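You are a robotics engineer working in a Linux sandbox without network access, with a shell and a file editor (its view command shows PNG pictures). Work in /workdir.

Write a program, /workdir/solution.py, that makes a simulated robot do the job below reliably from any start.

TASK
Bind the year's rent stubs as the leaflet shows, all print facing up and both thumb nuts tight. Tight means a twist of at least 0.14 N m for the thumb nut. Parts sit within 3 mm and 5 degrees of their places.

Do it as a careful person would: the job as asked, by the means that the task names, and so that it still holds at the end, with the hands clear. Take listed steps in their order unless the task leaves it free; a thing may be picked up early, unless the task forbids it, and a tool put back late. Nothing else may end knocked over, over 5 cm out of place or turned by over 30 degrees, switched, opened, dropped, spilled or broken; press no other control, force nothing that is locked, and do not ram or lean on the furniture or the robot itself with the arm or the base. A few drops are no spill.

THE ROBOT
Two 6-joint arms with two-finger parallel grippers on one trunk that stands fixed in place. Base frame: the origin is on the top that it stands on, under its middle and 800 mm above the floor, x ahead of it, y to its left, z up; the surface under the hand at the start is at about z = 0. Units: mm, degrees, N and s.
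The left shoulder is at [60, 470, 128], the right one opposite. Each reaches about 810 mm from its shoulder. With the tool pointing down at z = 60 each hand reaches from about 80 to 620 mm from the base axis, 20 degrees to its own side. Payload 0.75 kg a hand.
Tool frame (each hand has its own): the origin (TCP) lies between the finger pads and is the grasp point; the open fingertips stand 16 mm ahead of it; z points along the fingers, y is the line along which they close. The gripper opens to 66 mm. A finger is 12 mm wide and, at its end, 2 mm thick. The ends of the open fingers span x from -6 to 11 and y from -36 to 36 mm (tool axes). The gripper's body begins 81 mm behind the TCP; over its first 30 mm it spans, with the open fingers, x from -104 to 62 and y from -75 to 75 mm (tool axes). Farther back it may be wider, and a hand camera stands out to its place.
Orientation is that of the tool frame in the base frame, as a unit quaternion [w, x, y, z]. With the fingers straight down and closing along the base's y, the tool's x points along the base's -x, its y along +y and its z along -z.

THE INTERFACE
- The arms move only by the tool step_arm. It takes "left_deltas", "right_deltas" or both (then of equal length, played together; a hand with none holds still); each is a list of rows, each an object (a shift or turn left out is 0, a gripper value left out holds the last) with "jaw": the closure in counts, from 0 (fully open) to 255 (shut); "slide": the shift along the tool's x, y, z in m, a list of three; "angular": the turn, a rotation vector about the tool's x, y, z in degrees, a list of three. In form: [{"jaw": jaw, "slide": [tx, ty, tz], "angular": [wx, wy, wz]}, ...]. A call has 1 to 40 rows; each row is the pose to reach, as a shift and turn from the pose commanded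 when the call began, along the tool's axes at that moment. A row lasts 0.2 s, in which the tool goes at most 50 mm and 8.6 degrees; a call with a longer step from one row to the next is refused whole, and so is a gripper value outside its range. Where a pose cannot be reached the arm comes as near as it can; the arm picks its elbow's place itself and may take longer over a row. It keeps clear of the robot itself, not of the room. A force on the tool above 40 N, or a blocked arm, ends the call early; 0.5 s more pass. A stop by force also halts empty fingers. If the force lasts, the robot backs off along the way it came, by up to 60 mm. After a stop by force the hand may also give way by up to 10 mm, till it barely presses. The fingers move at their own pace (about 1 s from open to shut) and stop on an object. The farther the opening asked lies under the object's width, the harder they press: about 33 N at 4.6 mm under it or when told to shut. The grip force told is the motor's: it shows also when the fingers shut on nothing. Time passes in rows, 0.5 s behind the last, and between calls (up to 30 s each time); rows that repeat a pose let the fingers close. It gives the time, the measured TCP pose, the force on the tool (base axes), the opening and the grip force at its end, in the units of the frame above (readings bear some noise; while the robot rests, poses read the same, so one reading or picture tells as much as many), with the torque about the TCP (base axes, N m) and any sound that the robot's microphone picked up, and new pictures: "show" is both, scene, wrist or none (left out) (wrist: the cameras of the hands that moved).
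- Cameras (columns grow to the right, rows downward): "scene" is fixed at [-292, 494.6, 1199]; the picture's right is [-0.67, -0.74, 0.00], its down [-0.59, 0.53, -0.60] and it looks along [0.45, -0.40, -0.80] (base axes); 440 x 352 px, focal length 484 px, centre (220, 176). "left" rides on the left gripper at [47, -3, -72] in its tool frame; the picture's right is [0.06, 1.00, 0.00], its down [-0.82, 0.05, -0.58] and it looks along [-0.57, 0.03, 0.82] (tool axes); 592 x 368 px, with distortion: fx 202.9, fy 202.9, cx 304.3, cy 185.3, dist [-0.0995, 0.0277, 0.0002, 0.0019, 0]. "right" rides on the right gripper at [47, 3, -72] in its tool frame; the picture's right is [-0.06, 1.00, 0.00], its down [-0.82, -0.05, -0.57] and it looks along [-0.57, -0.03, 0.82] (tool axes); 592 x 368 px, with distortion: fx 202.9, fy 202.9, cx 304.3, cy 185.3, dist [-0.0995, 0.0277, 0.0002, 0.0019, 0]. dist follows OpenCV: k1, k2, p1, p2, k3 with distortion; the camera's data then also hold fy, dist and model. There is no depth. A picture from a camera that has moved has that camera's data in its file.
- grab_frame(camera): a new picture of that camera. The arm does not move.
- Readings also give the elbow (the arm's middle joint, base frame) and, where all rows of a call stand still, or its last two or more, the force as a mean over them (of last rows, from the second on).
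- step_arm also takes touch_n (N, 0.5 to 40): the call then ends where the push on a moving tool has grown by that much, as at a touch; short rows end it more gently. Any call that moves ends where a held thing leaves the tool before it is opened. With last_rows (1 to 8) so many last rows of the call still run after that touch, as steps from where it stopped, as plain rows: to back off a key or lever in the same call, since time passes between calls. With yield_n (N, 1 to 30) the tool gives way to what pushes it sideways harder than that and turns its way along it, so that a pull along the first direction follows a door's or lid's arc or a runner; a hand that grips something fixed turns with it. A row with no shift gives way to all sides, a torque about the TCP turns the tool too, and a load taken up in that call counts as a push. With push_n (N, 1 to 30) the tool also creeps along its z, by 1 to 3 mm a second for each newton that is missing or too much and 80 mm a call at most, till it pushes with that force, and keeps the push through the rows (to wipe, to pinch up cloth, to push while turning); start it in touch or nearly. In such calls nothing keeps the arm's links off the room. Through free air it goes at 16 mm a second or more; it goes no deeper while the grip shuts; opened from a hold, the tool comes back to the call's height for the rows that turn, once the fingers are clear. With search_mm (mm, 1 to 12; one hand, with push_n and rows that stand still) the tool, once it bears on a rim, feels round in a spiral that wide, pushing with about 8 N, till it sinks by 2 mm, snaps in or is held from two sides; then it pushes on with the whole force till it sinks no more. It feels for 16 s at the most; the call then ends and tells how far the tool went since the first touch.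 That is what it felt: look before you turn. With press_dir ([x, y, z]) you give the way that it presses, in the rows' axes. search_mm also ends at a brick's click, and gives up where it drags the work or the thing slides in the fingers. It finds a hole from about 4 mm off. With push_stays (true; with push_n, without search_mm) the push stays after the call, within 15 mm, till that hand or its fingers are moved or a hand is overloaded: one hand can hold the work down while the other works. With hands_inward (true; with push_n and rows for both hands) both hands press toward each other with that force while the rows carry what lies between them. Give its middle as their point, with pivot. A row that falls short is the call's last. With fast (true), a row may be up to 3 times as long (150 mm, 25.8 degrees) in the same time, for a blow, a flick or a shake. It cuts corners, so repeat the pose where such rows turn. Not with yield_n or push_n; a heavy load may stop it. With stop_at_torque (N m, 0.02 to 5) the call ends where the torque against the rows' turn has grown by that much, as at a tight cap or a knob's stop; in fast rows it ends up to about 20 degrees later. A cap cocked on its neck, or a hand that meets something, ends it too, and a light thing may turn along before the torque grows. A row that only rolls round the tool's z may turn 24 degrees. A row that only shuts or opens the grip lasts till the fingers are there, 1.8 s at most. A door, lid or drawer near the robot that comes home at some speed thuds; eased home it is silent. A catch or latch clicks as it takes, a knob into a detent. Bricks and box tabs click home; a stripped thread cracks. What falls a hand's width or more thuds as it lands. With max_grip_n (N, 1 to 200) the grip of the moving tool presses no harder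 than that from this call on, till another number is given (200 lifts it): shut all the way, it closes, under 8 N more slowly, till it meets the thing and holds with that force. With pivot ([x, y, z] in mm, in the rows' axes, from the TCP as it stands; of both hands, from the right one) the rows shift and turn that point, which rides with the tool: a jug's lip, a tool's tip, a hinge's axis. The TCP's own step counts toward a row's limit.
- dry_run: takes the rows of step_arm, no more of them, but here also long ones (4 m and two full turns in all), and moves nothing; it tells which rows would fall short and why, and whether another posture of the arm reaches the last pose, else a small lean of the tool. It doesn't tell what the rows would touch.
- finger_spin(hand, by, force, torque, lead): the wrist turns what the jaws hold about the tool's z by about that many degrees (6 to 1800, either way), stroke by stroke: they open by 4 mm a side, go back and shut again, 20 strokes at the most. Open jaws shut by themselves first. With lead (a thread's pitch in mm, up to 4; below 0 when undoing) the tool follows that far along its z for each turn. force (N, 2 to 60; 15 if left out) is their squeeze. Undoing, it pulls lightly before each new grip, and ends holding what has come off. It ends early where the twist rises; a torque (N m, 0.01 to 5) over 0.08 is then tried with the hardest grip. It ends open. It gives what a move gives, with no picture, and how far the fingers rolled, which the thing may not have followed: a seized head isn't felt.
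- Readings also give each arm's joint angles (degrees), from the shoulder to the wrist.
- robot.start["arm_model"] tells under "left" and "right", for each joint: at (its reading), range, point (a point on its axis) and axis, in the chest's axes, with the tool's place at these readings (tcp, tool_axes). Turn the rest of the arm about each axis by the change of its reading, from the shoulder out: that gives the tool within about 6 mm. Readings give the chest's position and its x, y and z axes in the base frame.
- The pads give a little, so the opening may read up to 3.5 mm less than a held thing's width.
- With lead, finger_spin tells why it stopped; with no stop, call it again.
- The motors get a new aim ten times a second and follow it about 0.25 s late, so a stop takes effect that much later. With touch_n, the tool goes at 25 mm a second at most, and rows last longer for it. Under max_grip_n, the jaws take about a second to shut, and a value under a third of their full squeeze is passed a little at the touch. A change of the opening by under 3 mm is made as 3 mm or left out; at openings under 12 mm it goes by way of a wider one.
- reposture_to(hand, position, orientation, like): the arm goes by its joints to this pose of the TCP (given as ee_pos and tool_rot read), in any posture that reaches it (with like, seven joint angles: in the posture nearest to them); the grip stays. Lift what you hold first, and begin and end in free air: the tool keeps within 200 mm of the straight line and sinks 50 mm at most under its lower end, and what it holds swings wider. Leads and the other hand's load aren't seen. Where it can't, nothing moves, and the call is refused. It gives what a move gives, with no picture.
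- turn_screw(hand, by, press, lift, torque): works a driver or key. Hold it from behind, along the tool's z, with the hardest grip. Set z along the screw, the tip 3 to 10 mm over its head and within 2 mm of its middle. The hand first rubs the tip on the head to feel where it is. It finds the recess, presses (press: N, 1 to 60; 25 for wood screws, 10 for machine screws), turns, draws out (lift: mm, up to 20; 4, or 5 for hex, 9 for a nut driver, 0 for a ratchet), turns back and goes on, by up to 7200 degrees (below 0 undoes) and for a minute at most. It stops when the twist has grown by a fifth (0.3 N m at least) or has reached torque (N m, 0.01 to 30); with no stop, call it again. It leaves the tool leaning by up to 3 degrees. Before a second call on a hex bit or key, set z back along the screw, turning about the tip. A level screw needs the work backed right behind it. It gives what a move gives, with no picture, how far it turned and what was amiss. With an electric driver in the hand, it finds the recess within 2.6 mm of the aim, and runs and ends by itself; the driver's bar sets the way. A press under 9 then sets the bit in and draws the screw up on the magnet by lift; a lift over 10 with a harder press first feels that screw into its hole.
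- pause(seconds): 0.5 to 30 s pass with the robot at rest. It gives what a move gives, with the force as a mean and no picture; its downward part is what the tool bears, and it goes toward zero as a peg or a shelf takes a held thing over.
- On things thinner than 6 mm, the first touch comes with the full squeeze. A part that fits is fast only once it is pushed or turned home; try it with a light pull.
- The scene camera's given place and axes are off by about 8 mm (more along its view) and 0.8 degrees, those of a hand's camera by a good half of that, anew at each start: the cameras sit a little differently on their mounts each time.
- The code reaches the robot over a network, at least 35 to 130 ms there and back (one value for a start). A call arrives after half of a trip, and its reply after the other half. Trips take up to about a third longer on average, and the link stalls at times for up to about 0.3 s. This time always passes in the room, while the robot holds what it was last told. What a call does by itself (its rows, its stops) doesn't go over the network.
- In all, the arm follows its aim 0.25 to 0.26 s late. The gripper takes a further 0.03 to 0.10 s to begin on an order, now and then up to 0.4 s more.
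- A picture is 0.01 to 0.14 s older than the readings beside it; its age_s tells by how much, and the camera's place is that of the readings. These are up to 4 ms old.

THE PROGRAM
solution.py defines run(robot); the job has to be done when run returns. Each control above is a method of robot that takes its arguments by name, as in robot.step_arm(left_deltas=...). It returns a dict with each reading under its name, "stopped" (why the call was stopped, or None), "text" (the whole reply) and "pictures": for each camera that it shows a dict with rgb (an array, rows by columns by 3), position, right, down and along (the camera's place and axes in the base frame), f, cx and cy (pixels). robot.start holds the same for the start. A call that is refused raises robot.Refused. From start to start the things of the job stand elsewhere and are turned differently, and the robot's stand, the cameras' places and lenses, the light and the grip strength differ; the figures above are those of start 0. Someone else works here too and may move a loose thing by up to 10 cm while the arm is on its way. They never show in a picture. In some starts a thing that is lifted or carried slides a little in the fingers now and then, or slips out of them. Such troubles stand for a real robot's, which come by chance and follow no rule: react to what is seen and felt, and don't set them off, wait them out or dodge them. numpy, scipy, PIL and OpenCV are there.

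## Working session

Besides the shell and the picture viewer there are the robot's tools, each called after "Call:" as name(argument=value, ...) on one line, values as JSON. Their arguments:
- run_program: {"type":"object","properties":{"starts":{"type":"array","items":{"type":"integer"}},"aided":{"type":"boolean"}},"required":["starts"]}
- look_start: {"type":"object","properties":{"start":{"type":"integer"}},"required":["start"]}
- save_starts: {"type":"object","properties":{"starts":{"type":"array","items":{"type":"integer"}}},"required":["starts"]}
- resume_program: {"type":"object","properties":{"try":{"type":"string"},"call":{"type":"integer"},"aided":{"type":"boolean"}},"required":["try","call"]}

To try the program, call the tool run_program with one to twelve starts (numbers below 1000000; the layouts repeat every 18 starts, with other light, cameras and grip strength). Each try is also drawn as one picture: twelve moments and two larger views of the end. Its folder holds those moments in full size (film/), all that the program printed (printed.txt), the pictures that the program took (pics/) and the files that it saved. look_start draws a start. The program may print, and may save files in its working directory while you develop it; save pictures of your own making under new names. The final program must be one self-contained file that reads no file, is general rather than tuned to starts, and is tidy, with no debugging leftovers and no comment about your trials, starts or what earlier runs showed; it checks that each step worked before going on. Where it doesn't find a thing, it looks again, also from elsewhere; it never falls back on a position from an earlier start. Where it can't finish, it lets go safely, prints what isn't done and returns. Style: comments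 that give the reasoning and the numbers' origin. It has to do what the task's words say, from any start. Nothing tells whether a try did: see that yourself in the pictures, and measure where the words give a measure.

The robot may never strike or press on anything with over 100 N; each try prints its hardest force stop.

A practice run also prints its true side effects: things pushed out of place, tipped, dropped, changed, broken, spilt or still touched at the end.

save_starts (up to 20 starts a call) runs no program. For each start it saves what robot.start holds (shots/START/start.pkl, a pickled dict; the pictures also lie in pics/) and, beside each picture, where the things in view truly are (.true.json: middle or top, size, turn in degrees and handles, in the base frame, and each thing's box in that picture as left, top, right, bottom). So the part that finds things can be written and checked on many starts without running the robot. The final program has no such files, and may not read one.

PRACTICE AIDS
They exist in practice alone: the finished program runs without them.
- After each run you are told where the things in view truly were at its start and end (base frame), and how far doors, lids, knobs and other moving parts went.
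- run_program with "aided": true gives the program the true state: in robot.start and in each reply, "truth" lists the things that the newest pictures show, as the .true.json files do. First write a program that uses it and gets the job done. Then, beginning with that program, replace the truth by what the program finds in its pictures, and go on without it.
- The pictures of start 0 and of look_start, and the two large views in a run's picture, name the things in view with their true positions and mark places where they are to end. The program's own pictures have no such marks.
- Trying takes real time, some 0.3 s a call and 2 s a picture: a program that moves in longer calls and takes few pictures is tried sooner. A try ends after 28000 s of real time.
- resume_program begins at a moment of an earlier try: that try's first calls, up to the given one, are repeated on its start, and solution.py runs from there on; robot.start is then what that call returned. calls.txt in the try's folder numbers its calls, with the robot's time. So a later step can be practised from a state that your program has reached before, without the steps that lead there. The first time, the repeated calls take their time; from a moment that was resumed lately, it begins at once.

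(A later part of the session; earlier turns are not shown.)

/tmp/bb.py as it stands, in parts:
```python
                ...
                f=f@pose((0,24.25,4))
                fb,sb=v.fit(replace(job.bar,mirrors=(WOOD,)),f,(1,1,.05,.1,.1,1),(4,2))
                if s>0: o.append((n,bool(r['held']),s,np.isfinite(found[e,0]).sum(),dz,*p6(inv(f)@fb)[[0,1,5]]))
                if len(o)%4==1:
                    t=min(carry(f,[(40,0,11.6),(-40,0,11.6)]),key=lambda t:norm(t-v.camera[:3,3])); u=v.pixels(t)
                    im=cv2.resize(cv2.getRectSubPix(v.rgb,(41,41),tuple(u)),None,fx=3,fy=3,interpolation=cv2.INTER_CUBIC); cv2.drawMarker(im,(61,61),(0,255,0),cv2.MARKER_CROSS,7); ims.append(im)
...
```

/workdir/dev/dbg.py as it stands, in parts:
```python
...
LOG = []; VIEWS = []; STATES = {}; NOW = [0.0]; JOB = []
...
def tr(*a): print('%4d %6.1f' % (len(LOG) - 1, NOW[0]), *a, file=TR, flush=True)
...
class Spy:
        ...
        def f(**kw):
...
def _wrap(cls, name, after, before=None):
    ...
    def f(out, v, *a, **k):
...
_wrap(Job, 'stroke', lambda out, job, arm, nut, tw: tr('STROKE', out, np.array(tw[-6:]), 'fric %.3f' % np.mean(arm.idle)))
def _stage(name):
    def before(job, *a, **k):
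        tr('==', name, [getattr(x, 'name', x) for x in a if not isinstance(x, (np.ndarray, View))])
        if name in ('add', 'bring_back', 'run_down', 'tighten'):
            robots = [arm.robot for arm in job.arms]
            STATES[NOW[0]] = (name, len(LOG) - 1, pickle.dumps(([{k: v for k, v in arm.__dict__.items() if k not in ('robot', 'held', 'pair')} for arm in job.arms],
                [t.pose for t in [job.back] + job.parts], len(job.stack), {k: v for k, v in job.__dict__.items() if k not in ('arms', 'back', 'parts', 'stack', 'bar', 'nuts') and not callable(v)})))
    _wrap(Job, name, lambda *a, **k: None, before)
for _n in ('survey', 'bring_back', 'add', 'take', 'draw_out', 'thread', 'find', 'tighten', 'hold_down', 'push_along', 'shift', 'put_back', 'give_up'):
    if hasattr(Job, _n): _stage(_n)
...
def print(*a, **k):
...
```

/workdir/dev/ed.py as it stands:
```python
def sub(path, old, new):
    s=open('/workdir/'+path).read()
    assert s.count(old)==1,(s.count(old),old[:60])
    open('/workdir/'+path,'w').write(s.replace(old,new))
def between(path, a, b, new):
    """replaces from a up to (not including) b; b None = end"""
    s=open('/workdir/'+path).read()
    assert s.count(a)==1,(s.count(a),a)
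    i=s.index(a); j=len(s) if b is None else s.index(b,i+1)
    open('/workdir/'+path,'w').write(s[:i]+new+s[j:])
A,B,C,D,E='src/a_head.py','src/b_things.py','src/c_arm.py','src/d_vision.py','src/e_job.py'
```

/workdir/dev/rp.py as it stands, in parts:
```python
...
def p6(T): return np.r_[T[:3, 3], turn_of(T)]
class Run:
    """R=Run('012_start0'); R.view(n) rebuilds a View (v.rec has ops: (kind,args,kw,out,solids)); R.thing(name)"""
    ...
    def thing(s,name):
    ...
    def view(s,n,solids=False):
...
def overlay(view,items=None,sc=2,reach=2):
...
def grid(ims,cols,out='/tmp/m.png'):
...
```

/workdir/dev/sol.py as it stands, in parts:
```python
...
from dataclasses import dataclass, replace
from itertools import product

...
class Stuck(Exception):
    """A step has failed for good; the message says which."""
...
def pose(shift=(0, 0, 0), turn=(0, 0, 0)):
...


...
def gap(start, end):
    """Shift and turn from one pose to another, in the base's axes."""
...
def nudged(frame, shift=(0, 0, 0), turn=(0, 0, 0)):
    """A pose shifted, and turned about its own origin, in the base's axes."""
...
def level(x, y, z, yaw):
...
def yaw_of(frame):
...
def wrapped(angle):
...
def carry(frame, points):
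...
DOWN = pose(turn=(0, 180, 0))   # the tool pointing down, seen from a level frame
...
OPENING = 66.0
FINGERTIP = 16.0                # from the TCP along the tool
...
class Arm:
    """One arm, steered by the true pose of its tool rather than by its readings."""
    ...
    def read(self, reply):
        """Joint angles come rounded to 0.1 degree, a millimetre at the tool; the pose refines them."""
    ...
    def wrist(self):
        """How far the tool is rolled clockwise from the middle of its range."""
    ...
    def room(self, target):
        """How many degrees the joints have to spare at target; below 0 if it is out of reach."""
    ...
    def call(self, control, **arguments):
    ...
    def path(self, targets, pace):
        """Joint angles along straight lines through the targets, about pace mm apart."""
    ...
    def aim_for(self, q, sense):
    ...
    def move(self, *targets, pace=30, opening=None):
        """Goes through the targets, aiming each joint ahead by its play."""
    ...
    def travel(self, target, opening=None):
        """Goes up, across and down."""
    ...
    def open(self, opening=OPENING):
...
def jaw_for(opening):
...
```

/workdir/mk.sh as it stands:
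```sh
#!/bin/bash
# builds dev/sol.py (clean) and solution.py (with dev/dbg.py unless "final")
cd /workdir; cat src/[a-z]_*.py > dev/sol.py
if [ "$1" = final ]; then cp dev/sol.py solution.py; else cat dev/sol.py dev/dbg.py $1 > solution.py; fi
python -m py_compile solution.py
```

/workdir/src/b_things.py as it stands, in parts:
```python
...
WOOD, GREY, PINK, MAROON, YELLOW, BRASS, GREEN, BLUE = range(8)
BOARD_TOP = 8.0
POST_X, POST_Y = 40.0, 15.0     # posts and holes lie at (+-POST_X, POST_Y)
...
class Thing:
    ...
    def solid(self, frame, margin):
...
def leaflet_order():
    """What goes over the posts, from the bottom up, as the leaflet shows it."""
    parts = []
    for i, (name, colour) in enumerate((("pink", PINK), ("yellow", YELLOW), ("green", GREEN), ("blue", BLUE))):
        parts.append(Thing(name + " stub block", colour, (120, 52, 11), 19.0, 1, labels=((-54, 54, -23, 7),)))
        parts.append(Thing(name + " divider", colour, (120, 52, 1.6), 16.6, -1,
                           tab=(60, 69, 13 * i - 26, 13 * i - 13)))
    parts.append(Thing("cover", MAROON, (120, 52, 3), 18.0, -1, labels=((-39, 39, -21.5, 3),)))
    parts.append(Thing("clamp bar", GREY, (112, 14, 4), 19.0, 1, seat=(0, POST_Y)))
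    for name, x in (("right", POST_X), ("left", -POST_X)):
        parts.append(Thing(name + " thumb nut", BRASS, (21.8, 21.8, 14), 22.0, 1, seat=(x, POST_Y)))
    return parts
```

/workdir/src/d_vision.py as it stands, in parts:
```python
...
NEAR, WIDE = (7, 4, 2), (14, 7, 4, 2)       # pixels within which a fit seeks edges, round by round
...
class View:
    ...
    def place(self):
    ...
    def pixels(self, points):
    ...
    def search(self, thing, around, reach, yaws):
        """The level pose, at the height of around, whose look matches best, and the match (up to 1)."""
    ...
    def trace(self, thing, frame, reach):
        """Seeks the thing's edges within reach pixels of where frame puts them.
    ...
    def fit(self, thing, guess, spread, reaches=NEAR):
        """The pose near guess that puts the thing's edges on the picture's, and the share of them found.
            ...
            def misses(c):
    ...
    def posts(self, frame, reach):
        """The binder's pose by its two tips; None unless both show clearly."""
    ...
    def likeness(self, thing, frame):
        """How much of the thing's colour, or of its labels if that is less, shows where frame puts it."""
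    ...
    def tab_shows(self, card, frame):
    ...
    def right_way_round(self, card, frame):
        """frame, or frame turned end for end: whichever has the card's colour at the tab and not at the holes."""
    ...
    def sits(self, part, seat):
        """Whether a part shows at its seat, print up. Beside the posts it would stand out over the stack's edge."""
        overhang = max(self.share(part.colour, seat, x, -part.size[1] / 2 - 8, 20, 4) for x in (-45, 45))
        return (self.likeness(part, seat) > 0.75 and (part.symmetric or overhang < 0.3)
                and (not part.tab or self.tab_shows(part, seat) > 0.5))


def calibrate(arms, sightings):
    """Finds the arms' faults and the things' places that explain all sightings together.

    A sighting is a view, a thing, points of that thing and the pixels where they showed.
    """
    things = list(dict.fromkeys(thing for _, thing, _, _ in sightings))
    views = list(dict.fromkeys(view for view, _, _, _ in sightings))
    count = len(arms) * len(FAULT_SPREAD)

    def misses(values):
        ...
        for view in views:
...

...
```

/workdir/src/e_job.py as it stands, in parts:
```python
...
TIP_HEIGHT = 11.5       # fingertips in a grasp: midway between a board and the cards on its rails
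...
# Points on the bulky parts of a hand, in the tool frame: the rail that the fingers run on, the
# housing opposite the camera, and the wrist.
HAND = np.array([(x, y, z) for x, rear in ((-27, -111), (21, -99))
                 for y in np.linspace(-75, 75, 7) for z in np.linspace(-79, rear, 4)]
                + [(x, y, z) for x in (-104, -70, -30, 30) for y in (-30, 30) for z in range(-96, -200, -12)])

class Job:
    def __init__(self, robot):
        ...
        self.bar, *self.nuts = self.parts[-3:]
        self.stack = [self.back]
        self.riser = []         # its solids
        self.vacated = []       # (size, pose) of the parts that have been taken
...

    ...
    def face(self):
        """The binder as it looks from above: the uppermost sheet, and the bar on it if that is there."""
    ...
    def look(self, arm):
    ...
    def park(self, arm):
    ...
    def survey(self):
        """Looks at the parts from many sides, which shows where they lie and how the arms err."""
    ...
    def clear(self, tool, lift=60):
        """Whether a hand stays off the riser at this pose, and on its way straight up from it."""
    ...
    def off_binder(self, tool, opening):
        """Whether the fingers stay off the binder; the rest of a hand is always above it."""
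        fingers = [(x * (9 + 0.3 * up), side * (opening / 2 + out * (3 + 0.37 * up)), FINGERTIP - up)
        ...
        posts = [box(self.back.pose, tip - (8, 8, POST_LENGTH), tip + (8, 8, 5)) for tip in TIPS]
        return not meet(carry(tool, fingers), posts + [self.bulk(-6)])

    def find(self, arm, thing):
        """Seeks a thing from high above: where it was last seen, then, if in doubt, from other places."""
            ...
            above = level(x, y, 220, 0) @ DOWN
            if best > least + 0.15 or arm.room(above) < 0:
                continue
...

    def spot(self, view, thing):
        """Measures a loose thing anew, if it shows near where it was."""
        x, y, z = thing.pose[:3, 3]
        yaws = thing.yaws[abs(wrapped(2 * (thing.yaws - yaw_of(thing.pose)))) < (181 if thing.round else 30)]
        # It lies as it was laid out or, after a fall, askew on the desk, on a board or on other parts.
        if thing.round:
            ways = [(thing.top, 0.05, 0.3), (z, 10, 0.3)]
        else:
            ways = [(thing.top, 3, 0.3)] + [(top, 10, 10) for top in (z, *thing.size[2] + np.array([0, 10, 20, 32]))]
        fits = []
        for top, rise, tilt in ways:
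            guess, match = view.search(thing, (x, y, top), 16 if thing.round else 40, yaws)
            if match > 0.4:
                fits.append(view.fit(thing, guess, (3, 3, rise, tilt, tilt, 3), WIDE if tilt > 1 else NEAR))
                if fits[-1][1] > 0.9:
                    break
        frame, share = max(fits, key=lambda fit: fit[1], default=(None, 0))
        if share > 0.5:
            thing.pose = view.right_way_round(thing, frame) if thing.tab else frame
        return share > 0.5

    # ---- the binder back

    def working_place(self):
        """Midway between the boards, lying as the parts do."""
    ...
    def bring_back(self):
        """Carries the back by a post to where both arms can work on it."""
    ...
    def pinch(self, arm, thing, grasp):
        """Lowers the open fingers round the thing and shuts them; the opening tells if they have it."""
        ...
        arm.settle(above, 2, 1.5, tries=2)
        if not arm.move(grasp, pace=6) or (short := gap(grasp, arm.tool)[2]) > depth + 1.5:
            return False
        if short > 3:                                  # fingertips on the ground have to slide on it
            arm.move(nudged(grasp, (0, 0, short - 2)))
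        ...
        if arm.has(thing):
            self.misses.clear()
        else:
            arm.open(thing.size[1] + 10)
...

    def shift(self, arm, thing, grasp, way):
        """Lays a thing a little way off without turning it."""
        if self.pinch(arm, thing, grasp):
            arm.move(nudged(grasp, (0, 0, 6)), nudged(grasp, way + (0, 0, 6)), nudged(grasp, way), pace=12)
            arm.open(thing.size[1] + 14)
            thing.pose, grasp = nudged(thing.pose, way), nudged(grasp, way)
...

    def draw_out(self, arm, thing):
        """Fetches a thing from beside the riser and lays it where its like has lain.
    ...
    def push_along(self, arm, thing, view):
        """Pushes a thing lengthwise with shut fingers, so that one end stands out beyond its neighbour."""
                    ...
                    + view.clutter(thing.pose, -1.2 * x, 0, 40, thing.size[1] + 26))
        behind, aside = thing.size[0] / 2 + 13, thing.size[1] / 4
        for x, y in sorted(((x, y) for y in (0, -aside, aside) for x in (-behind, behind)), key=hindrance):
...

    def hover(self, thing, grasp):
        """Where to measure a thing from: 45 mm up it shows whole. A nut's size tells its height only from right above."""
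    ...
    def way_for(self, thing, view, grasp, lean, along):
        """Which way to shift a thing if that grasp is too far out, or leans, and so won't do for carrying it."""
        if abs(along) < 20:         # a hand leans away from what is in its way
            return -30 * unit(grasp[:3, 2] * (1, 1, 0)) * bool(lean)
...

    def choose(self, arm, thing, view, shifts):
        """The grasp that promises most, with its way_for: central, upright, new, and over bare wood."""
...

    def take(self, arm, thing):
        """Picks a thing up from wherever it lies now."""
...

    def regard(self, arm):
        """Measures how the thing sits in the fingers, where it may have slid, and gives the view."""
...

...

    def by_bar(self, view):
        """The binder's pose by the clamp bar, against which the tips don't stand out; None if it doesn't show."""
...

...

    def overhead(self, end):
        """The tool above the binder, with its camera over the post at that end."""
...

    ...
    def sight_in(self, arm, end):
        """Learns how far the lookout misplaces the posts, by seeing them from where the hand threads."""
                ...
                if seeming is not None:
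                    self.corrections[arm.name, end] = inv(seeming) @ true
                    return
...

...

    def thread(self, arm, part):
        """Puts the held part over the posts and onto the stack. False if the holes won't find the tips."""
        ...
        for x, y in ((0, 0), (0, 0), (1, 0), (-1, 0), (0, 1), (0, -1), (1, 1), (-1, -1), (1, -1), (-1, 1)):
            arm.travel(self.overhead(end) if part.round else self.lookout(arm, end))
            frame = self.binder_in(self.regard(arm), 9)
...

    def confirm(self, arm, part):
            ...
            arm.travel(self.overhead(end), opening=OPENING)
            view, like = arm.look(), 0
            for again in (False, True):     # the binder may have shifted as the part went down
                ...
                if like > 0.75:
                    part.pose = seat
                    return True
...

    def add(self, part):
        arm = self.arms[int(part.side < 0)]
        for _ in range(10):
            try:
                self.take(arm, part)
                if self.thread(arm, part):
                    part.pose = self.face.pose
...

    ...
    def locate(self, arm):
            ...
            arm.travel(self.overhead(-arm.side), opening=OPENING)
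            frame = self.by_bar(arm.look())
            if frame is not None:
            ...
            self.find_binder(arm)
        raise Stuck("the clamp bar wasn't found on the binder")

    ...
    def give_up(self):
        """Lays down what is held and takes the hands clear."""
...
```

View /tmp/m.png

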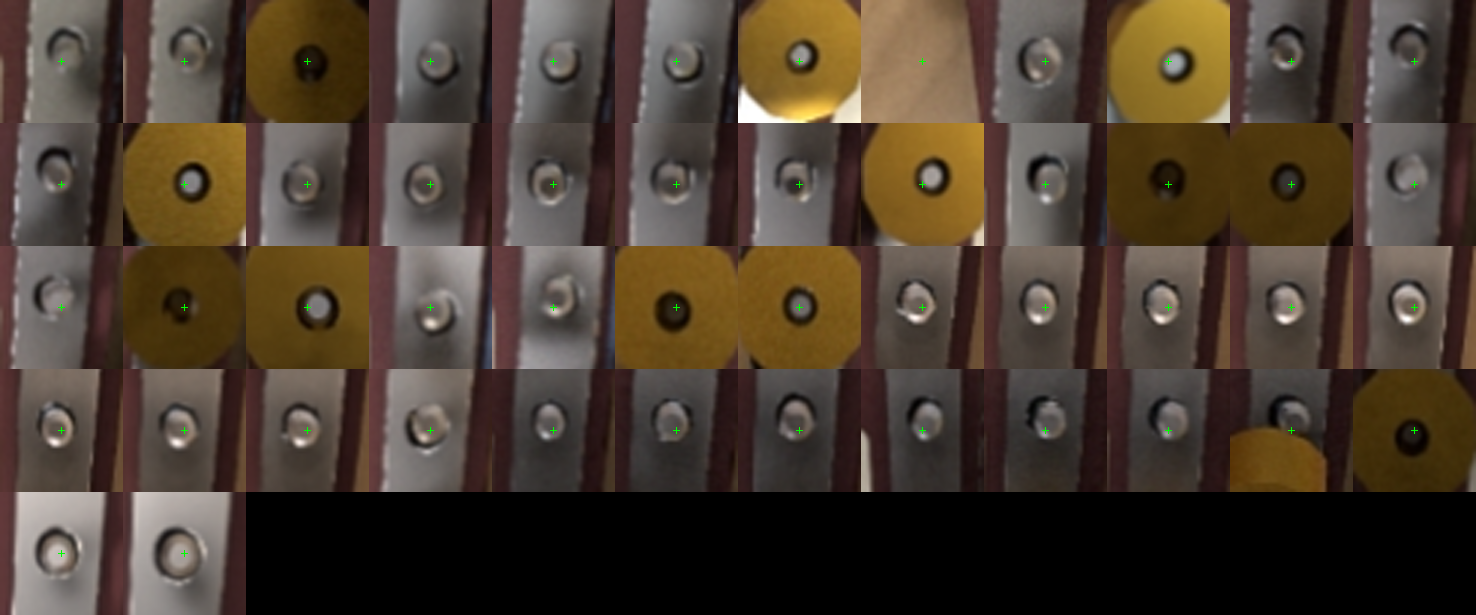

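```bash
cd /workdir && sed -i 's/t=min(carry(f,/t=min(carry(fb,/; s/(1,1,.05,.1,.1,1),(4,2)/(.5,.2,.05,.1,.1,.3),(5,2)/' /tmp/bb.py && python /tmp/bb.py 0.05 | cut -c1-60
```

```text
028_start13 10 min [ 0.48  7.   -0.   -0.53  0.15 -0.3 ] med
028_start14 17 min [ 0.11  2.   -0.   -0.01  0.   -0.5 ] med
028_start4 5 min [ 0.95  7.   -0.   -0.   -0.61  0.03] med [
031_start1 16 min [ 1.    8.   -0.   -0.54 -0.4  -0.04] med 
031_start2 24 min [ 0.98  8.   -0.01  0.   -0.54  0.04] med 
031_start3 12 min [ 1.    8.   -0.   -0.44 -0.33 -0.35] med 
031_start5 16 min [ 0.96  8.   -0.   -0.47 -0.79 -0.03] med 
031_start9 13 min [ 1.    8.   -0.   -0.49  0.19 -0.47] med 
032_start10 30 min [ 1.    8.   -0.   -0.35 -0.46  0.06] med
032_start11 1 min [ 1.    8.   -0.    0.01 -0.48  0.02] med 
032_start7 30 min [ 0.82  8.   -0.   -0.68 -0.62 -0.11] med 
032_start8 6 min [ 1.    8.   -0.    0.24 -0.59  0.37] med [
```

View /tmp/m.png

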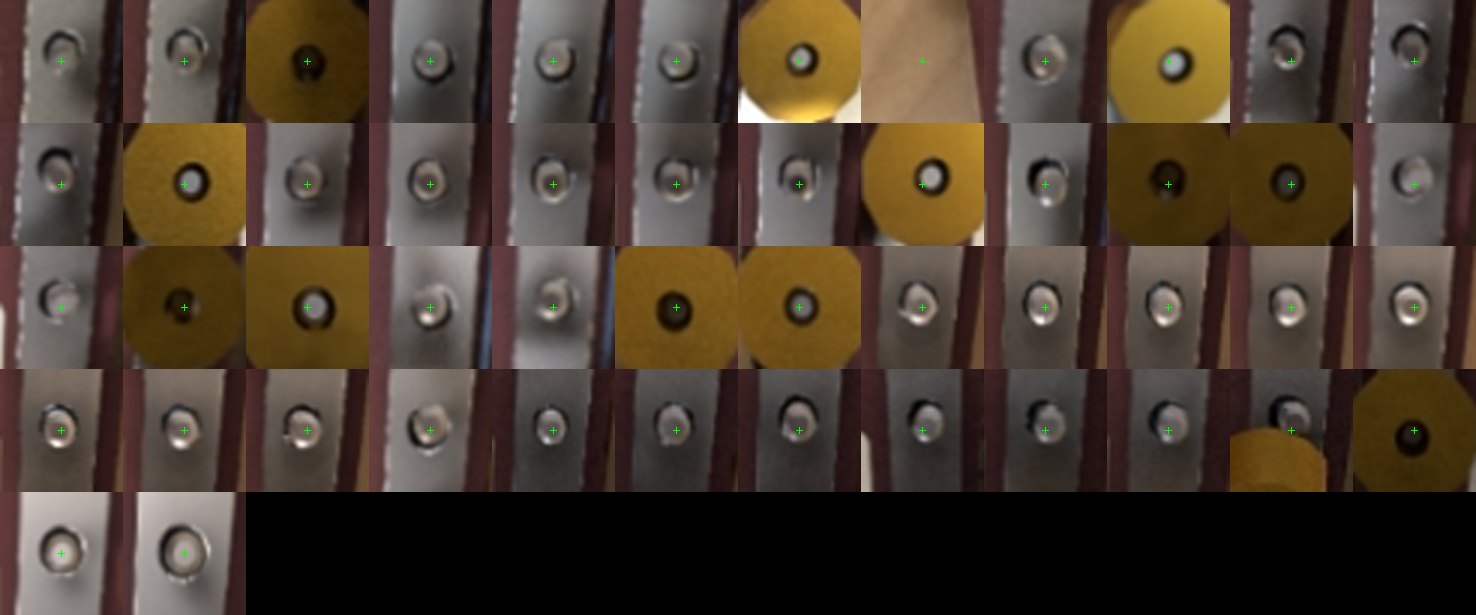

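```bash
cd /workdir && python - <<'E'
import sys,glob; sys.path.insert(0,'dev')
from rp import *
res={}
for run in sorted(x.split('/')[-1] for x in glob.glob('runs/03[12]*')):
    R=Run(run); job=R.job
    for n,r in enumerate(R.V):
        for kind,a,k,out,sol_ in r['ops']:
            if kind=='fit' and a[0]=='cover' and out[1]>.85 and n>22 and r['arm']=='right' and not r['held']:
                v=R.view(n); c=R.thing('cover'); f,s=v.fit(replace(c,labels=()),out[0],(3,3,3,.3,.3,3))
                label=Thing('label',GREY,(78,24.5,0),0,0); g=f@pose((0,-9.25,0))
                pts,found,ac=v.trace(label,g,4)
                for nm,m,d in (('-x',pts[:,0]<-38.9,(1,0,0)),('+x',pts[:,0]>38.9,(1,0,0)),('-y',pts[:,1]<-12.2,(0,1,0)),('+y',pts[:,1]>12.2,(0,1,0))):
                    u=v.pixels(carry(g,pts[m])); du=v.pixels(carry(g,pts[m]+d))-u
                    res.setdefault(nm,[]).append(np.nanmedian(((found[m]-u)*ac[m]).sum(1)/(du*ac[m]).sum(1)))
for k,x in res.items(): print(k,len(x),np.nanpercentile(x,(10,50,90)))
E
```

```text
-x 59 [-0.25 -0.04  0.46]
+x 59 [-0.19  0.    0.18]
-y 59 [0.65 0.78 0.85]
+y 59 [0.24 0.33 0.41]<stdin>:14: RuntimeWarning: All-NaN slice encountered
```

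```bash
cd /workdir && python - <<'E'
import sys; sys.path.insert(0,'dev')
from ed import *
sub(B,'labels=((-39, 39, -21.5, 3),)','labels=((-39, 39, -20.8, 3.3),)')
between(D,'''        overhang = max(''','\n\ndef calibrate','''        overhang = max(self.share((part.colour, *part.mirrors), seat, x, -part.size[1] / 2 - 8, 12, 4)
                       for x in (-49, 49))
        return self.likeness(part, seat) > 0.75 and overhang < 0.4 and (not part.tab or self.tab_shows(part, seat) > 0.5)
''')
between(E,'    def by_bar','    def overhead','''    def by_cover(self, view):
        """The closed binder's pose, or None. The tips don't stand out against the clamp bar."""
        face, (x0, x1, y0, y1) = self.face, self.face.labels[0]
        guess, match = view.search(face, face.pose[:3, 3], 36, yaw_of(face.pose) + np.arange(-30, 31, 3))
        view.solids += [nut.solid(guess @ pose((*nut.seat, 16)), 5) for nut in self.nuts if nut in self.stack]
        # The label can't be mistaken. Cover and bar both have play on the posts, so the bar gets an equal say.
        label, to_label = Thing("label", GREY, (x1 - x0, y1 - y0, 0), 0, 0), (0, (y0 + y1) / 2, -self.bar.size[2])
        frame, share = view.fit(label, guess @ pose(to_label), (6, 4, 0.05, 0.1, 0.1, 3), (22, 10, 5, 2))
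        frame, _ = view.fit(self.bound_bar, frame @ pose(np.subtract((0, POST_Y, 0), to_label)),
                            (0.5, 0.2, 0.05, 0.1, 0.1, 0.3), (5, 2))
        if match > 0.15 and share > 0.6:
            return frame @ pose((0, -POST_Y, self.back.top - self.height))

    def binder_in(self, view, reach):
        return self.by_cover(view) if self.bar in self.stack else view.posts(self.back.pose, reach)

''')
sub(E,'frame = self.by_bar(arm.look())','frame = self.by_cover(arm.look())')
sub(E,'''"the clamp bar wasn't found on the binder"''','''"the closed binder wasn't found"''')
sub(E,'''        self.stack = [self.back]
''','''        self.bound_bar = replace(self.bar, mirrors=(WOOD,))     # on the cover no true wood is beside it
        self.stack = [self.back]
''')
between(E,'''            view, like = arm.look(), 0''','''                    part.pose = seat''','''            view, look = arm.look(), self.bound_bar if part is self.bar else part
            for again in (False, True):     # the binder may have shifted as the part went down
                if again and (frame := self.binder_in(view, 16)) is not None:
                    self.back.pose = frame
                    view.place()
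                seat = self.seat(part)
                if any(view.sits(look, seat @ pose((x, y, 0))) for x, y in product((0, -2, 2, -4, 4), repeat=2)):
''')
# find
sub(E,'if best > least + 0.15 or arm.room(above) < 0:','if best > least + 0.15 * abs(thing.side) or arm.room(above) < 0:')
# spot
between(E,'''        if thing.round:
            ways = [''','''        fits = []''','''        ways = [(thing.top, 3, 0.3)] + [(top, 10, 10) for top in (z, *thing.size[2] + np.array([0, 10, 20, 32]))]
''')
sub(E,'for top, rise, tilt in ways:','for top, rise, tilt in [(z, 10, 0.3), (thing.size[2], 10, 0.3)] if thing.round else ways:')
E
grep -h "SPOT.*nut" runs/032_start*/trace.txt | awk '{print $8,$9,$10,$11,$12,$13,$NF}' | head -70 | paste - - 
```

```text
True [207.57 109.16 22. ] yaw 1.00	True [207.96 108.67 22. ] yaw 1.00
True [227.61 175.07 22. ] yaw 1.00	True [229.41 170.61 22.01] yaw -90 1.00
True [230.29 171.25 22.01] yaw -90 1.00	True [231.41 170.63 22. ] yaw 1.00
True [231.12 167.71 22. ] yaw 1.00	True [231.1 168.54 22. ] yaw 1.00
True [231.43 169.59 22. ] yaw 1.00	True [231.4 169.49 22. ] yaw 1.00
True [204.84 243.53 22.01] yaw -90 1.00	True [220.21 182.2 22. ] yaw 1.00
False [222. 220. 22.] yaw -90 0.46	False [222. 220. 22.] yaw -90 0.47
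False [222. 220. 22.] yaw -90 0.44	False [224. 218. 22.] yaw -90 0.50
False [222. 218. 22.] yaw -90 0.46	False [222. 220. 22.] yaw -90 0.49
False [222. 220. 22.] yaw -90 0.46	False [224. 218. 22.] yaw -90 0.49
False [222. 218. 22.] yaw -90 0.49	True [224.64 219.56 19.27] yaw -90 0.51
False [224.64 219.56 19.27] yaw -90 0.46	False [226. 218. 22.] yaw -90 0.50
False [224. 220. 22.] yaw -90 0.46	False [224. 220. 22.] yaw -90 0.46
False [224. 218. 22.] yaw -90 0.49	False [224. 220. 22.] yaw -90 0.50
False [224. 220. 22.] yaw -90 0.50	False [224. 220. 22.] yaw -90 0.47
False [224. 220. 22.] yaw -90 0.49	False [224. 220. 22.] yaw -90 0.47
True [245.42 161.98 22. ] yaw 1.00	True [284.21 21.78 22. ] yaw 1.00
True [224.88 195.71 22. ] yaw 1.00	True [280. 16.6 16.48] yaw -90 0.97
True [270.6 9.51 22. ] yaw 1.00	True [206.23 3.31 77.01] yaw -90 0.74
False [209.22 -0.58 77.41] yaw -90 0.39	False [209.22 -0.58 77.41] yaw -90 0.40
False [209.22 -0.58 77.41] yaw -90 0.39	False [209.22 -2.58 77.41] yaw -90 0.46
False [209.22 -0.58 77.41] yaw -90 0.46	True [209.1 -3.91 72.48] yaw -90 0.51
True [212.64 42.2 15.67] yaw -90 0.53	True [215.56 46.71 6.53] yaw -90 0.57
True [211.4 42.57 6.59] yaw -90 0.60	True [207.5 39.78 6.73] yaw -90 0.58
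True [208.46 39.73 6.84] yaw -90 0.57	True [207.8 39.93 7.24] yaw -90 0.60
True [207.93 40.61 7.25] yaw -90 0.60	True [207.97 40.16 5.96] yaw -90 0.61
True [208.38 40.03 5.66] yaw -90 0.56	True [208.77 39.93 5.75] yaw -90 0.57
True [208.22 40.39 5.96] yaw -90 0.56	True [208.43 39.37 3.45] yaw -90 0.57
True [207.94 40.55 6.47] yaw -90 0.56	True [208.19 39.56 2.09] yaw -90 0.53
True [208.29 39.81 2.58] yaw -90 0.56	True [208.46 39.71 5.2 ] yaw 0.57
True [208.12 40.15 6.7 ] yaw 0.56	True [208.04 40.16 6.92] yaw -90 0.56
False [208.04 40.16 6.92] yaw -90 0.49	True [207.52 40.89 9.24] yaw -90 0.60
True [147.95 139.38 22. ] yaw 1.00	True [143.22 181.41 22. ] yaw 1.00
True [149.47 139.62 22. ] yaw 1.00	True [149.88 135.66 22. ] yaw 1.00
```

```bash
cd /workdir && ./mk.sh && cat > /tmp/nut.py <<'E'
import sys,glob,re; sys.path.insert(0,'dev')
from rp import *
ims=[]; zs=[]
for run in sorted(x.split('/')[-1] for x in glob.glob('runs/032*')):
    R=Run(run); job=R.job; nut=job.nuts[0]; k=0
    for l in open(f'runs/{run}/trace.txt'):
        m=re.search(r'SPOT v(\d+) \w+ thumb nut (\w+) \[(.*?)\]',l)
        if not m: continue
        v=R.view(int(m.group(1))); p=np.array(m.group(3).split(),float)
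        g,ma=v.search(nut,p,16,nut.yaws); f,s=v.fit(nut,g,(3,3,10,.3,.3,.1))
        rim=replace(nut,size=nut.size[::-1],top=15)
        g2,ma2=v.search(rim,(*p[:2],26),20,rim.yaws); f2,s2=v.fit(rim,g2,(3,3,10,.3,.3,6))
        if s>.9: zs.append((f[2,3],ma,ma2,s2))
        else:
            k+=1
            if k%4==1:
                print(run,m.group(1),'round %.2f %.2f'%(ma,s),f[:3,3],'rim %.2f %.2f'%(ma2,s2),p6(f2)[[0,1,2,5]])
                u=v.pixels(f2[:3,3]).astype(int)*3; im=np.pad(overlay(v,[(rim,f2)],3),((150,150),(150,150),(0,0))); ims.append(im[u[1]:u[1]+300,u[0]:u[0]+300])
print(np.array(zs).T)
grid(ims,6)
E
python /tmp/nut.py
```

```text
032_start11 165 round 0.67 0.44 [224.79 219.6   19.89] rim 0.66 0.59 [ 222.47  219.29   20.59 -174.27]
032_start11 179 round 0.62 0.40 [224.33 219.21  14.04] rim 0.66 0.41 [222.09 219.72  21.08  -2.05]
032_start11 193 round 0.63 0.49 [224.66 219.75  18.72] rim 0.64 0.36 [222.55 219.6   19.07  -0.44]
032_start11 206 round 0.66 0.47 [226.26 219.47  18.95] rim 0.71 0.64 [ 223.7   218.95   25.1  -174.32]
032_start11 217 round 0.66 0.49 [226.21 219.52  18.14] rim 0.71 0.68 [ 223.67  219.     25.25 -174.39]
032_start7 191 round 0.93 0.75 [206.21   3.31  77.09] rim 1.00 0.36 [200.35  -3.71  29.67 178.42]
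032_start7 209 round 0.65 0.44 [208.83  -3.84  74.54] rim 1.00 0.14 [ 210.22   -3.42   43.78 -111.29]
032_start7 224 round 0.84 0.60 [215.75  46.64   4.49] rim 0.84 0.73 [217.04  45.46  16.85 -36.24]
032_start7 228 round 0.81 0.50 [208.07  39.87   5.18] rim 0.85 0.68 [209.34  38.98  20.7  -35.29]
032_start7 232 round 0.81 0.54 [208.93  39.84   4.25] rim 0.85 0.77 [210.16  38.85  17.29 -35.24]
032_start7 236 round 0.81 0.51 [208.22  39.92   3.42] rim 0.85 0.82 [209.63  39.09  16.36 -36.12]
032_start7 240 round 0.82 0.54 [208.03  40.16   7.  ] rim 0.86 0.45 [209.03  39.32  30.35 -24.04]
[[23.43 23.27 23.14 23.66 23.55 23.09 23.18 23.19 23.23 23.08 23.26 23.12 22.91 14.9  23.57 16.34 15.14 21.71 21.85 21.9  21.88]
 [ 0.95  0.96  0.93  0.94  0.92  0.92  0.93  0.92  0.92  0.92  0.92  0.92  0.94  0.88  0.94  0.94  0.89  0.93  0.91  0.94  0.93]
 [ 0.92  0.9   0.86  0.87  0.89  0.88  0.86  0.88  0.89  0.88  0.82  0.84  0.89  0.87  0.89  0.88  0.86  0.83  0.81  0.84  0.84]
 [ 0.36  0.32  0.27  0.32  0.32  0.36  0.27  0.36  0.32  0.32  0.36  0.32  0.32  0.32  0.36  0.32  0.32  0.36  0.36  0.36  0.32]]
```

View /tmp/m.png

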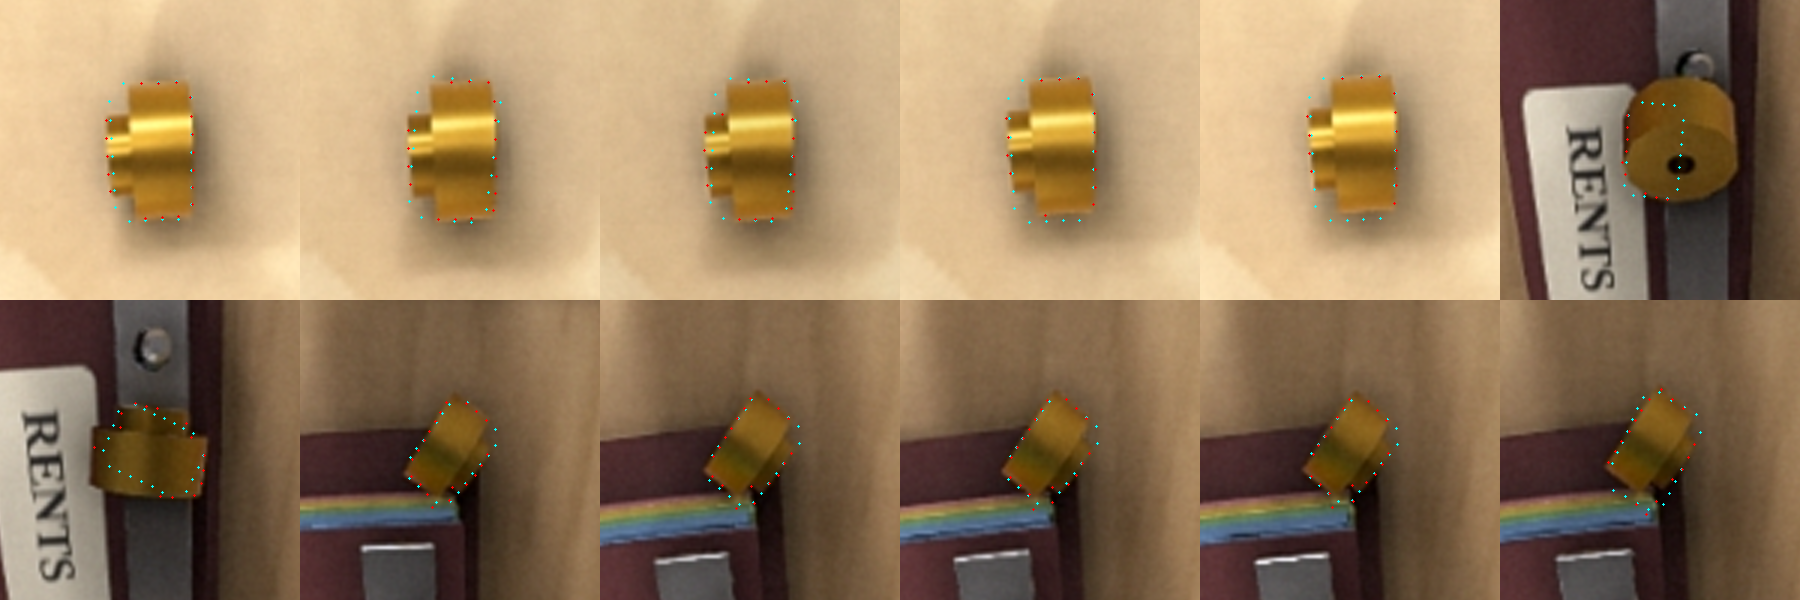

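```bash
cd /workdir && python - <<'E'
import sys; sys.path.insert(0,'dev')
from ed import *
sub(A,'from itertools import product','from itertools import cycle, islice, product')
between(E,'    def spot(','    # ---- the binder back','''    def spot(self, view, thing):
        """Measures a loose thing anew, if it shows near where it was."""
        x, y, z = thing.pose[:3, 3]
        if thing.round:
            yaws, reach, ways = thing.yaws, 16, [(z, 10, 0.3)]
        else:   # it lies as it was laid out or, after a fall, askew on the desk, on a board or on other parts
            yaws, reach = thing.yaws[abs(wrapped(2 * (thing.yaws - yaw_of(thing.pose)))) < 30], 40
            ways = [(thing.top, 3, 0.3), (z, 10, 10)] + [(thing.size[2] + under, 10, 10) for under in (0, 10, 20, 32)]
        fits = []
        for top, rise, tilt in ways:
            guess, match = view.search(thing, (x, y, top), reach, yaws)
            if match > 0.4:
                fits.append(view.fit(thing, guess, (3, 3, rise, tilt, tilt, 3), WIDE if tilt > 1 else NEAR))
                if fits[-1][1] > 0.9:
                    break
        frame, share = max(fits, key=lambda fit: fit[1], default=(None, 0))
        if share <= 0.5:
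            return False
        if thing.round:     # its size tells its height within 2 mm: enough to know the board from the desk
            frame[2, 3] = next((top for top in (thing.top, thing.size[2]) if abs(frame[2, 3] - top) < 3.5), frame[2, 3])
        thing.pose = view.right_way_round(thing, frame) if thing.tab else frame
        return True

''')
between(E,'''        if not arm.move(grasp, pace=6) or''','''        if short > 3:''','''        # Beside a fallen thing the ground may be higher than under it, so the fingers feel their way.
        for share in (1,) if thing.lies_level else (0.4, 0.6, 0.8, 1):
            goal = nudged(above, -share * (depth + 5) * up)
            arrived = arm.move(goal, pace=6)
            if not arrived or arm.push > 7 and gap(goal, arm.tool)[2] > 1:
                break
        short = gap(grasp, arm.tool)[2]
        if not arrived or short > depth + 1.5:
            return False
''')
sub(E,'''            arm.move(nudged(grasp, (0, 0, 6)), nudged(grasp, way + (0, 0, 6)), nudged(grasp, way), pace=12)
''','''            lifted = nudged(grasp, (0, 0, 6 if thing.lies_level else 14))
            arm.move(lifted, nudged(lifted, way), nudged(grasp, way), pace=12)
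''')
sub(E,'''        if abs(along) < 20:         # a hand''','''        if abs(along) < (20 if thing.lies_level else 40):       # a hand''')
between(E,'    def take(','    def regard','''    def stand_up(self, arm, nut, view):
        """Sets a nut that has landed on its side back on its collar, on its board. False if it doesn't lie so."""
        lying = replace(nut, size=(10, nut.size[1], 0), tab=(5, 9, -6.5, 6.5), top=TIP_HEIGHT + 5)  # its section
        guess, _ = view.search(lying, nut.pose[:3, 3], 20, lying.yaws)
        lying.pose, share = max((view.fit(lying, frame, (3, 3, 10, 0.3, 0.3, 6))
                                 for frame in (guess, guess @ level(4, 0, 0, 180))), key=lambda fit: fit[1])
        if share < 0.7:
            return False
        grasps = [grasp for lean in (35, -35, 20, -20, 0) for grasp in self.grasps(arm, lying, lean)
                  if grasp[:3, 2] @ lying.pose[:3, 0] > -0.1 and self.off_binder(grasp, nut.size[1] + 10)]
        if not grasps or len(self.misses) > 1:
            self.push_along(arm, lying, view)
            return True
        arm.travel(nudged(grasps[0], (0, 0, 25)))
        if self.pinch(arm, lying, grasps[0]):
            # Leaning the other way turns it by up to 75 degrees; from 38 off upright it falls onto its collar.
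            x, y, _ = next(frame[:3, 3] for size, frame in self.vacated if size == nut.size)
            roll = 180 * (grasps[0][:3, 0] @ lying.pose[:3, 0] > 0)
            end = level(x, y, BOARD_TOP + 8, 90) @ pose(turn=(0, 40, 0)) @ level(0, 0, FINGERTIP, roll) @ DOWN
            arm.travel(nudged(end, (0, 0, 15)))
            arm.move(end, pace=6)
            arm.open(nut.size[1] + 10)
            nut.pose = level(x, y, nut.top, -90)
        return True

    def take(self, arm, thing):
        """Picks a thing up from wherever it lies now."""
        shifts = 0
        for _ in range(20):
            if thing.pose is None:
                self.find(arm, thing)
            aimed = self.grasps(arm, thing)
            if not aimed:
                self.draw_out(arm, thing)
                continue
            arm.travel(self.hover(thing, aimed[0]), opening=OPENING)
            view = arm.look()
            if thing.round and self.stand_up(arm, thing, view):
                continue
            if not self.spot(view, thing):
                self.find(arm, thing)
                continue
            if not any(norm(gap(aimed[0], grasp)) < 12 for grasp in self.grasps(arm, thing)):
                continue        # it is measured best from right above
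            grasp, way = self.choose(arm, thing, view, shifts)
            if grasp is None or len(self.misses) > 3:
                self.push_along(arm, thing, view)
            elif way.any():
                self.shift(arm, thing, grasp, way)
                shifts += 1
            elif not thing.symmetric and (arm, end := np.sign(grasp[:3, 0] @ thing.pose[:3, 0])) not in self.corrections:
                self.sight_in(arm, end)
            elif self.pinch(arm, thing, grasp):
                return self.lift(arm, thing, grasp)
        raise Stuck(f"the {thing.name} couldn't be picked up")

    def lift(self, arm, thing, grasp):
        if thing.symmetric:     # however it is gripped, it counts as held the usual way round
            thing.pose = thing.pose @ level(0, 0, 0, yaw_of(inv(thing.pose) @ grasp @ DOWN))
        self.vacated.append((thing.size, thing.pose))
        arm.held, arm.grip = thing, inv(arm.tool) @ thing.pose
        arm.grip[1, 3] = 0      # the fingers centre it
        arm.move(nudged(grasp, (0, 0, 30)), pace=15)
        self.regard(arm)

''')
sub(E,'''        behind, aside = thing.size[0] / 2 + 13''','''        self.misses.clear()
        behind, aside = thing.size[0] / 2 + 13''')
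sub(E,'self.corrections[arm.name, end] =','self.corrections[arm, end] =')
between(E,'    def thread(','''            arm.travel(self.overhead(end) if part.round''','''    def thread(self, arm, part, aims):
        """Puts the held part over the posts and onto the stack. False if the holes won't find the tips."""
        end = np.sign(arm.grip[0, 0])
        key = (arm, part if part.round else end)
        for x, y in islice(aims, 3 if part.round else 10):      # misses soon tilt a nut in the fingers
''')
sub(E,'''        for _ in range(10):
            try:
                self.take(arm, part)
                if self.thread(arm, part):''','''        # Hole and chamfer allow 1.7 mm; after two misses the tries go round the aim, about that far from it.
        aims = cycle(((0, 0), (0, 0), (1, 0), (-1, 0), (0, 1), (0, -1), (1, 1), (-1, -1), (1, -1), (-1, 1)))
        for _ in range(10):
            try:
                self.take(arm, part)
                if self.thread(arm, part, aims):''')
sub(E,'''"""Whether the fingers stay off the binder; the rest of a hand is always above it."""''','''"""Whether a hand stays off the binder."""''')
sub(E,'carry(tool, fingers), posts','carry(tool, np.r_[fingers, HAND]), posts')
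sub(E,'''housing opposite the camera, and the wrist.''','''camera, and the wrist with the housing opposite the camera.''')
sub(E,'''                + [(x, y, z) for x in (-104, -70, -30, 30) for y in (-30, 30)''','''                + [(62, y, -81) for y in (-20, 0, 20)]
                + [(x, y, z) for x in (-104, -70, -30, 30) for y in (-30, 0, 30)''')
s=open('dev/dbg.py').read()
s=s.replace("'put_back', 'give_up')","'put_back', 'give_up', 'sight_in')")
s=s.replace("def _stage(name):","_wrap(Job, 'confirm', lambda out, job, arm, part: tr('INPLACE', part.name, int(out)))\n_wrap(Job, 'stand_up', lambda out, job, *a: out and tr('== stand_up'))\ndef _stage(name):")
open('dev/dbg.py','w').write(s)
E
cat > dev/x3.py <<'E'
# nut drops: bare binder, the nut is dropped again and again on its way to the posts
import random
_RNG = random.Random(); _DUE = []
_oldstep = Arm.step
def _step(arm, rows, **o):
    if arm.held and _DUE and len(rows) > 5:
        k = max(1, int(_DUE.pop() * len(rows)) - 1)
        rows = [dict(r) for r in (rows + [rows[-1]] * 2)[:k + 2]]; rows[k]['jaw'] = jaw_for(arm.held.size[1] + 6)
        tr('INDUCED left the tool', k)
        arm.call("step_arm", **{arm.name + "_deltas": rows})
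        arm.aim, arm.aim_known = arm.aim_for(arm.q, 0), False
        raise Dropped
    return _oldstep(arm, rows, **o)
Arm.step = _step
def _truth(tag):
    t = [e[2]['truth'] for e in LOG if e[2].get('truth')][-1]
    tr('TRUTH', tag, [(x['centre'], x.get('tilt')) for x in (t if isinstance(t, list) else sum(t.values(), [])) if 'nut' in x['name']])
def _work(job):
    job.survey(); job.bring_back(); arm = job.arms[0]; job.sight_in(arm, -1); job.park(arm)
    nut = job.nuts[0]
    for i in range(24):
        try:
            job.take(arm, nut); _truth('held')
            if norm(gap(nut.pose, job.vacated[0][1])[:2]) > 40:
                nut.pose = job.vacated[0][1]; arm.travel(nudged(nut.pose @ inv(arm.grip), (0, 0, 30)))
            _DUE[:] = [_RNG.uniform(0.3, 1.0)]
            arm.travel(job.overhead(-1))
        except Dropped:
            _DUE.clear(); nut.pose = arm.tool @ arm.grip; arm.open(30)
        except Stuck as e:
            print('FAILED', e); job.give_up(); job.misses.clear(); nut.pose = None
        job.find(arm, nut); _truth('fell')
Job.work = _work
E
./mk.sh dev/x3.py
```

```text
(no output)
```

Call:
run_program(starts=[12,15], aided=true)

```text
start 12: the program crashed; ended at 76 s after 48 calls; force stops 0; side effects: none; picture: runs/033_start12/film.png
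truly, at the start (base frame, mm): binder back middle [296.0, -22.0, 37.0], turned -96.0 degrees; stub block middle [345.0, 306.0, 14.0], turned -83.0 degrees; divider middle [417.0, -321.0, 16.0], turned -79.0 degrees; stub block middle [278.0, 161.0, 14.0], turned -83.0 degrees; divider middle [309.0, -204.0, 16.0], turned -79.0 degrees; stub block middle [361.0, 171.0, 14.0], turned -83.0 degrees; divider middle [390.0, -187.0, 16.0], turned -79.0 degrees; stub block middle [262.0, 297.0, 14.0], turned -83.0 degrees; divider middle [336.0, -337.0, 16.0], turned -79.0 degrees; binder cover middle [227.0, -216.0, 17.0], turned -79.0 degrees; clamp bar middle [180.0, 287.0, 17.0], turned -83.0 degrees; thumb nut middle [192.0, 187.0, 15.0], turned -83.0 degrees; thumb nut middle [216.0, 136.0, 15.0], turned -79.0 degrees; stub board middle [271.0, 227.0, 8.0], turned -83.0 degrees; binder leaflet middle [617.0, 33.0, 268.0], turned -81.0 degrees; divider board middle [322.0, -268.0, 8.0], turned -79.0 degrees
truly, at the end (base frame, mm): binder back middle [296.0, -22.0, 37.0], turned -96.0 degrees; stub block middle [345.0, 306.0, 14.0], turned -83.0 degrees; divider middle [417.0, -321.0, 16.0], turned -79.0 degrees; stub block middle [278.0, 161.0, 14.0], turned -83.0 degrees; divider middle [309.0, -204.0, 16.0], turned -79.0 degrees; stub block middle [361.0, 171.0, 14.0], turned -83.0 degrees; divider middle [390.0, -187.0, 16.0], turned -79.0 degrees; stub block middle [262.0, 297.0, 14.0], turned -83.0 degrees; divider middle [336.0, -337.0, 16.0], turned -79.0 degrees; binder cover middle [227.0, -216.0, 17.0], turned -79.0 degrees; clamp bar middle [180.0, 287.0, 17.0], turned -83.0 degrees; thumb nut middle [192.0, 187.0, 15.0], turned -83.0 degrees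; thumb nut middle [216.0, 136.0, 15.0], turned -79.0 degrees; stub board middle [271.0, 227.0, 8.0], turned -83.0 degrees; divider board middle [322.0, -268.0, 8.0], turned -79.0 degrees; receipt pad middle [315.0, -586.0, 3.0], turned -80.0 degrees
truly, parts that move: punch lever turns from 0 (shut) to 60 (open) degrees: -0 at the start, -0 to -0 on the way, -0 at the end; postage label printer print button slides from 0 (shut) to 2 (open) mm: -0 at the start, -0 to -0 on the way, -0 at the end; punch waste drawer slides from 0 (shut) to 120 (open) mm: 0 at the start, 0 to 0 on the way, 0 at the end
cpu 18
Traceback (most recent call last):
  File "solution.py", line 1538, in run
    _run(spy)
    ~~~~^^^^^
  File "solution.py", line 1436, in run
    job.work()
    ~~~~~~~~^^
  File "solution.py", line 1559, in _work
    job.survey(); job.bring_back(); arm = job.arms[0]; job.sight_in(arm, -1); job.park(arm)
                  ~~~~~~~~~~~~~~^^
  File "solution.py", line 1470, in new
    if before: before(self, *a, **k)
               ~~~~~~^^^^^^^^^^^^^^^
  File "solution.py", line 1505, in before
    STATES[NOW[0]] = (name, len(LOG) - 1, pickle.dumps(([{k: v for k, v in arm.__dict__.items() if k not in ('robot', 'held', 'pair')} for arm in job.arms],
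                                          ~~~~~~~~~~~~^^^^^^^^^^^^^^^^^^^^^^^^^^^^^^^^^^^^^^^^^^^^^^^^^^^^^^^^^^^^^^^^^^^^^^^^^^^^^^^^^^^^^^^^^^^^^^^^^^^^^^
_pickle.PicklingError: Can't pickle <class '<run_path>.Thing'>: import of module '<run_path>' failed

start 15: the program crashed; ended at 78 s after 48 calls; force stops 0; side effects: none; picture: runs/033_start15/film.png
truly, at the start (base frame, mm): binder back middle [263.0, -6.0, 37.0], turned -79.0 degrees; stub block middle [316.0, 325.0, 14.0], turned -80.0 degrees; divider middle [404.0, -312.0, 16.0], turned -84.0 degrees; stub block middle [257.0, 177.0, 14.0], turned -80.0 degrees; divider middle [308.0, -185.0, 16.0], turned -84.0 degrees; stub block middle [339.0, 191.0, 14.0], turned -80.0 degrees; divider middle [391.0, -177.0, 16.0], turned -84.0 degrees; stub block middle [234.0, 311.0, 14.0], turned -80.0 degrees; divider middle [322.0, -321.0, 16.0], turned -84.0 degrees; binder cover middle [225.0, -189.0, 17.0], turned -84.0 degrees; clamp bar middle [152.0, 297.0, 17.0], turned -80.0 degrees; thumb nut middle [169.0, 198.0, 15.0], turned -80.0 degrees; thumb nut middle [178.0, 144.0, 15.0], turned -80.0 degrees; divider board middle [315.0, -251.0, 8.0], turned -84.0 degrees; binder leaflet middle [581.0, 52.0, 268.0], turned -85.0 degrees; stub board middle [246.0, 242.0, 8.0], turned -80.0 degrees
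truly, at the end (base frame, mm): binder back middle [263.0, -6.0, 37.0], turned -79.0 degrees; stub block middle [316.0, 325.0, 14.0], turned -80.0 degrees; divider middle [404.0, -312.0, 16.0], turned -84.0 degrees; stub block middle [257.0, 177.0, 14.0], turned -80.0 degrees; divider middle [308.0, -185.0, 16.0], turned -84.0 degrees; stub block middle [339.0, 191.0, 14.0], turned -80.0 degrees; divider middle [391.0, -177.0, 16.0], turned -84.0 degrees; stub block middle [234.0, 311.0, 14.0], turned -80.0 degrees; divider middle [322.0, -321.0, 16.0], turned -84.0 degrees; binder cover middle [225.0, -189.0, 17.0], turned -84.0 degrees; clamp bar middle [152.0, 297.0, 17.0], turned -80.0 degrees; thumb nut middle [169.0, 198.0, 15.0], turned -80.0 degrees; thumb nut middle [178.0, 144.0, 15.0], turned -80.0 degrees; stub board middle [246.0, 242.0, 8.0], turned -80.0 degrees; divider board middle [315.0, -251.0, 8.0], turned -84.0 degrees; receipt pad middle [331.0, -568.0, 3.0], turned -77.0 degrees
truly, parts that move: postage label printer print button slides from 0 (shut) to 2 (open) mm: -0 at the start, -0 to -0 on the way, -0 at the end; punch waste drawer slides from 0 (shut) to 120 (open) mm: 0 at the start, 0 to 0 on the way, 0 at the end
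cpu 18
Traceback (most recent call last):
  File "solution.py", line 1538, in run
    _run(spy)
    ~~~~^^^^^
  File "solution.py", line 1436, in run
    job.work()
    ~~~~~~~~^^
  File "solution.py", line 1559, in _work
    job.survey(); job.bring_back(); arm = job.arms[0]; job.sight_in(arm, -1); job.park(arm)
                  ~~~~~~~~~~~~~~^^
  File "solution.py", line 1470, in new
    if before: before(self, *a, **k)
               ~~~~~~^^^^^^^^^^^^^^^
  File "solution.py", line 1505, in before
    STATES[NOW[0]] = (name, len(LOG) - 1, pickle.dumps(([{k: v for k, v in arm.__dict__.items() if k not in ('robot', 'held', 'pair')} for arm in job.arms],
                                          ~~~~~~~~~~~~^^^^^^^^^^^^^^^^^^^^^^^^^^^^^^^^^^^^^^^^^^^^^^^^^^^^^^^^^^^^^^^^^^^^^^^^^^^^^^^^^^^^^^^^^^^^^^^^^^^^^^
_pickle.PicklingError: Can't pickle <class '<run_path>.Thing'>: import of module '<run_path>' failed
```

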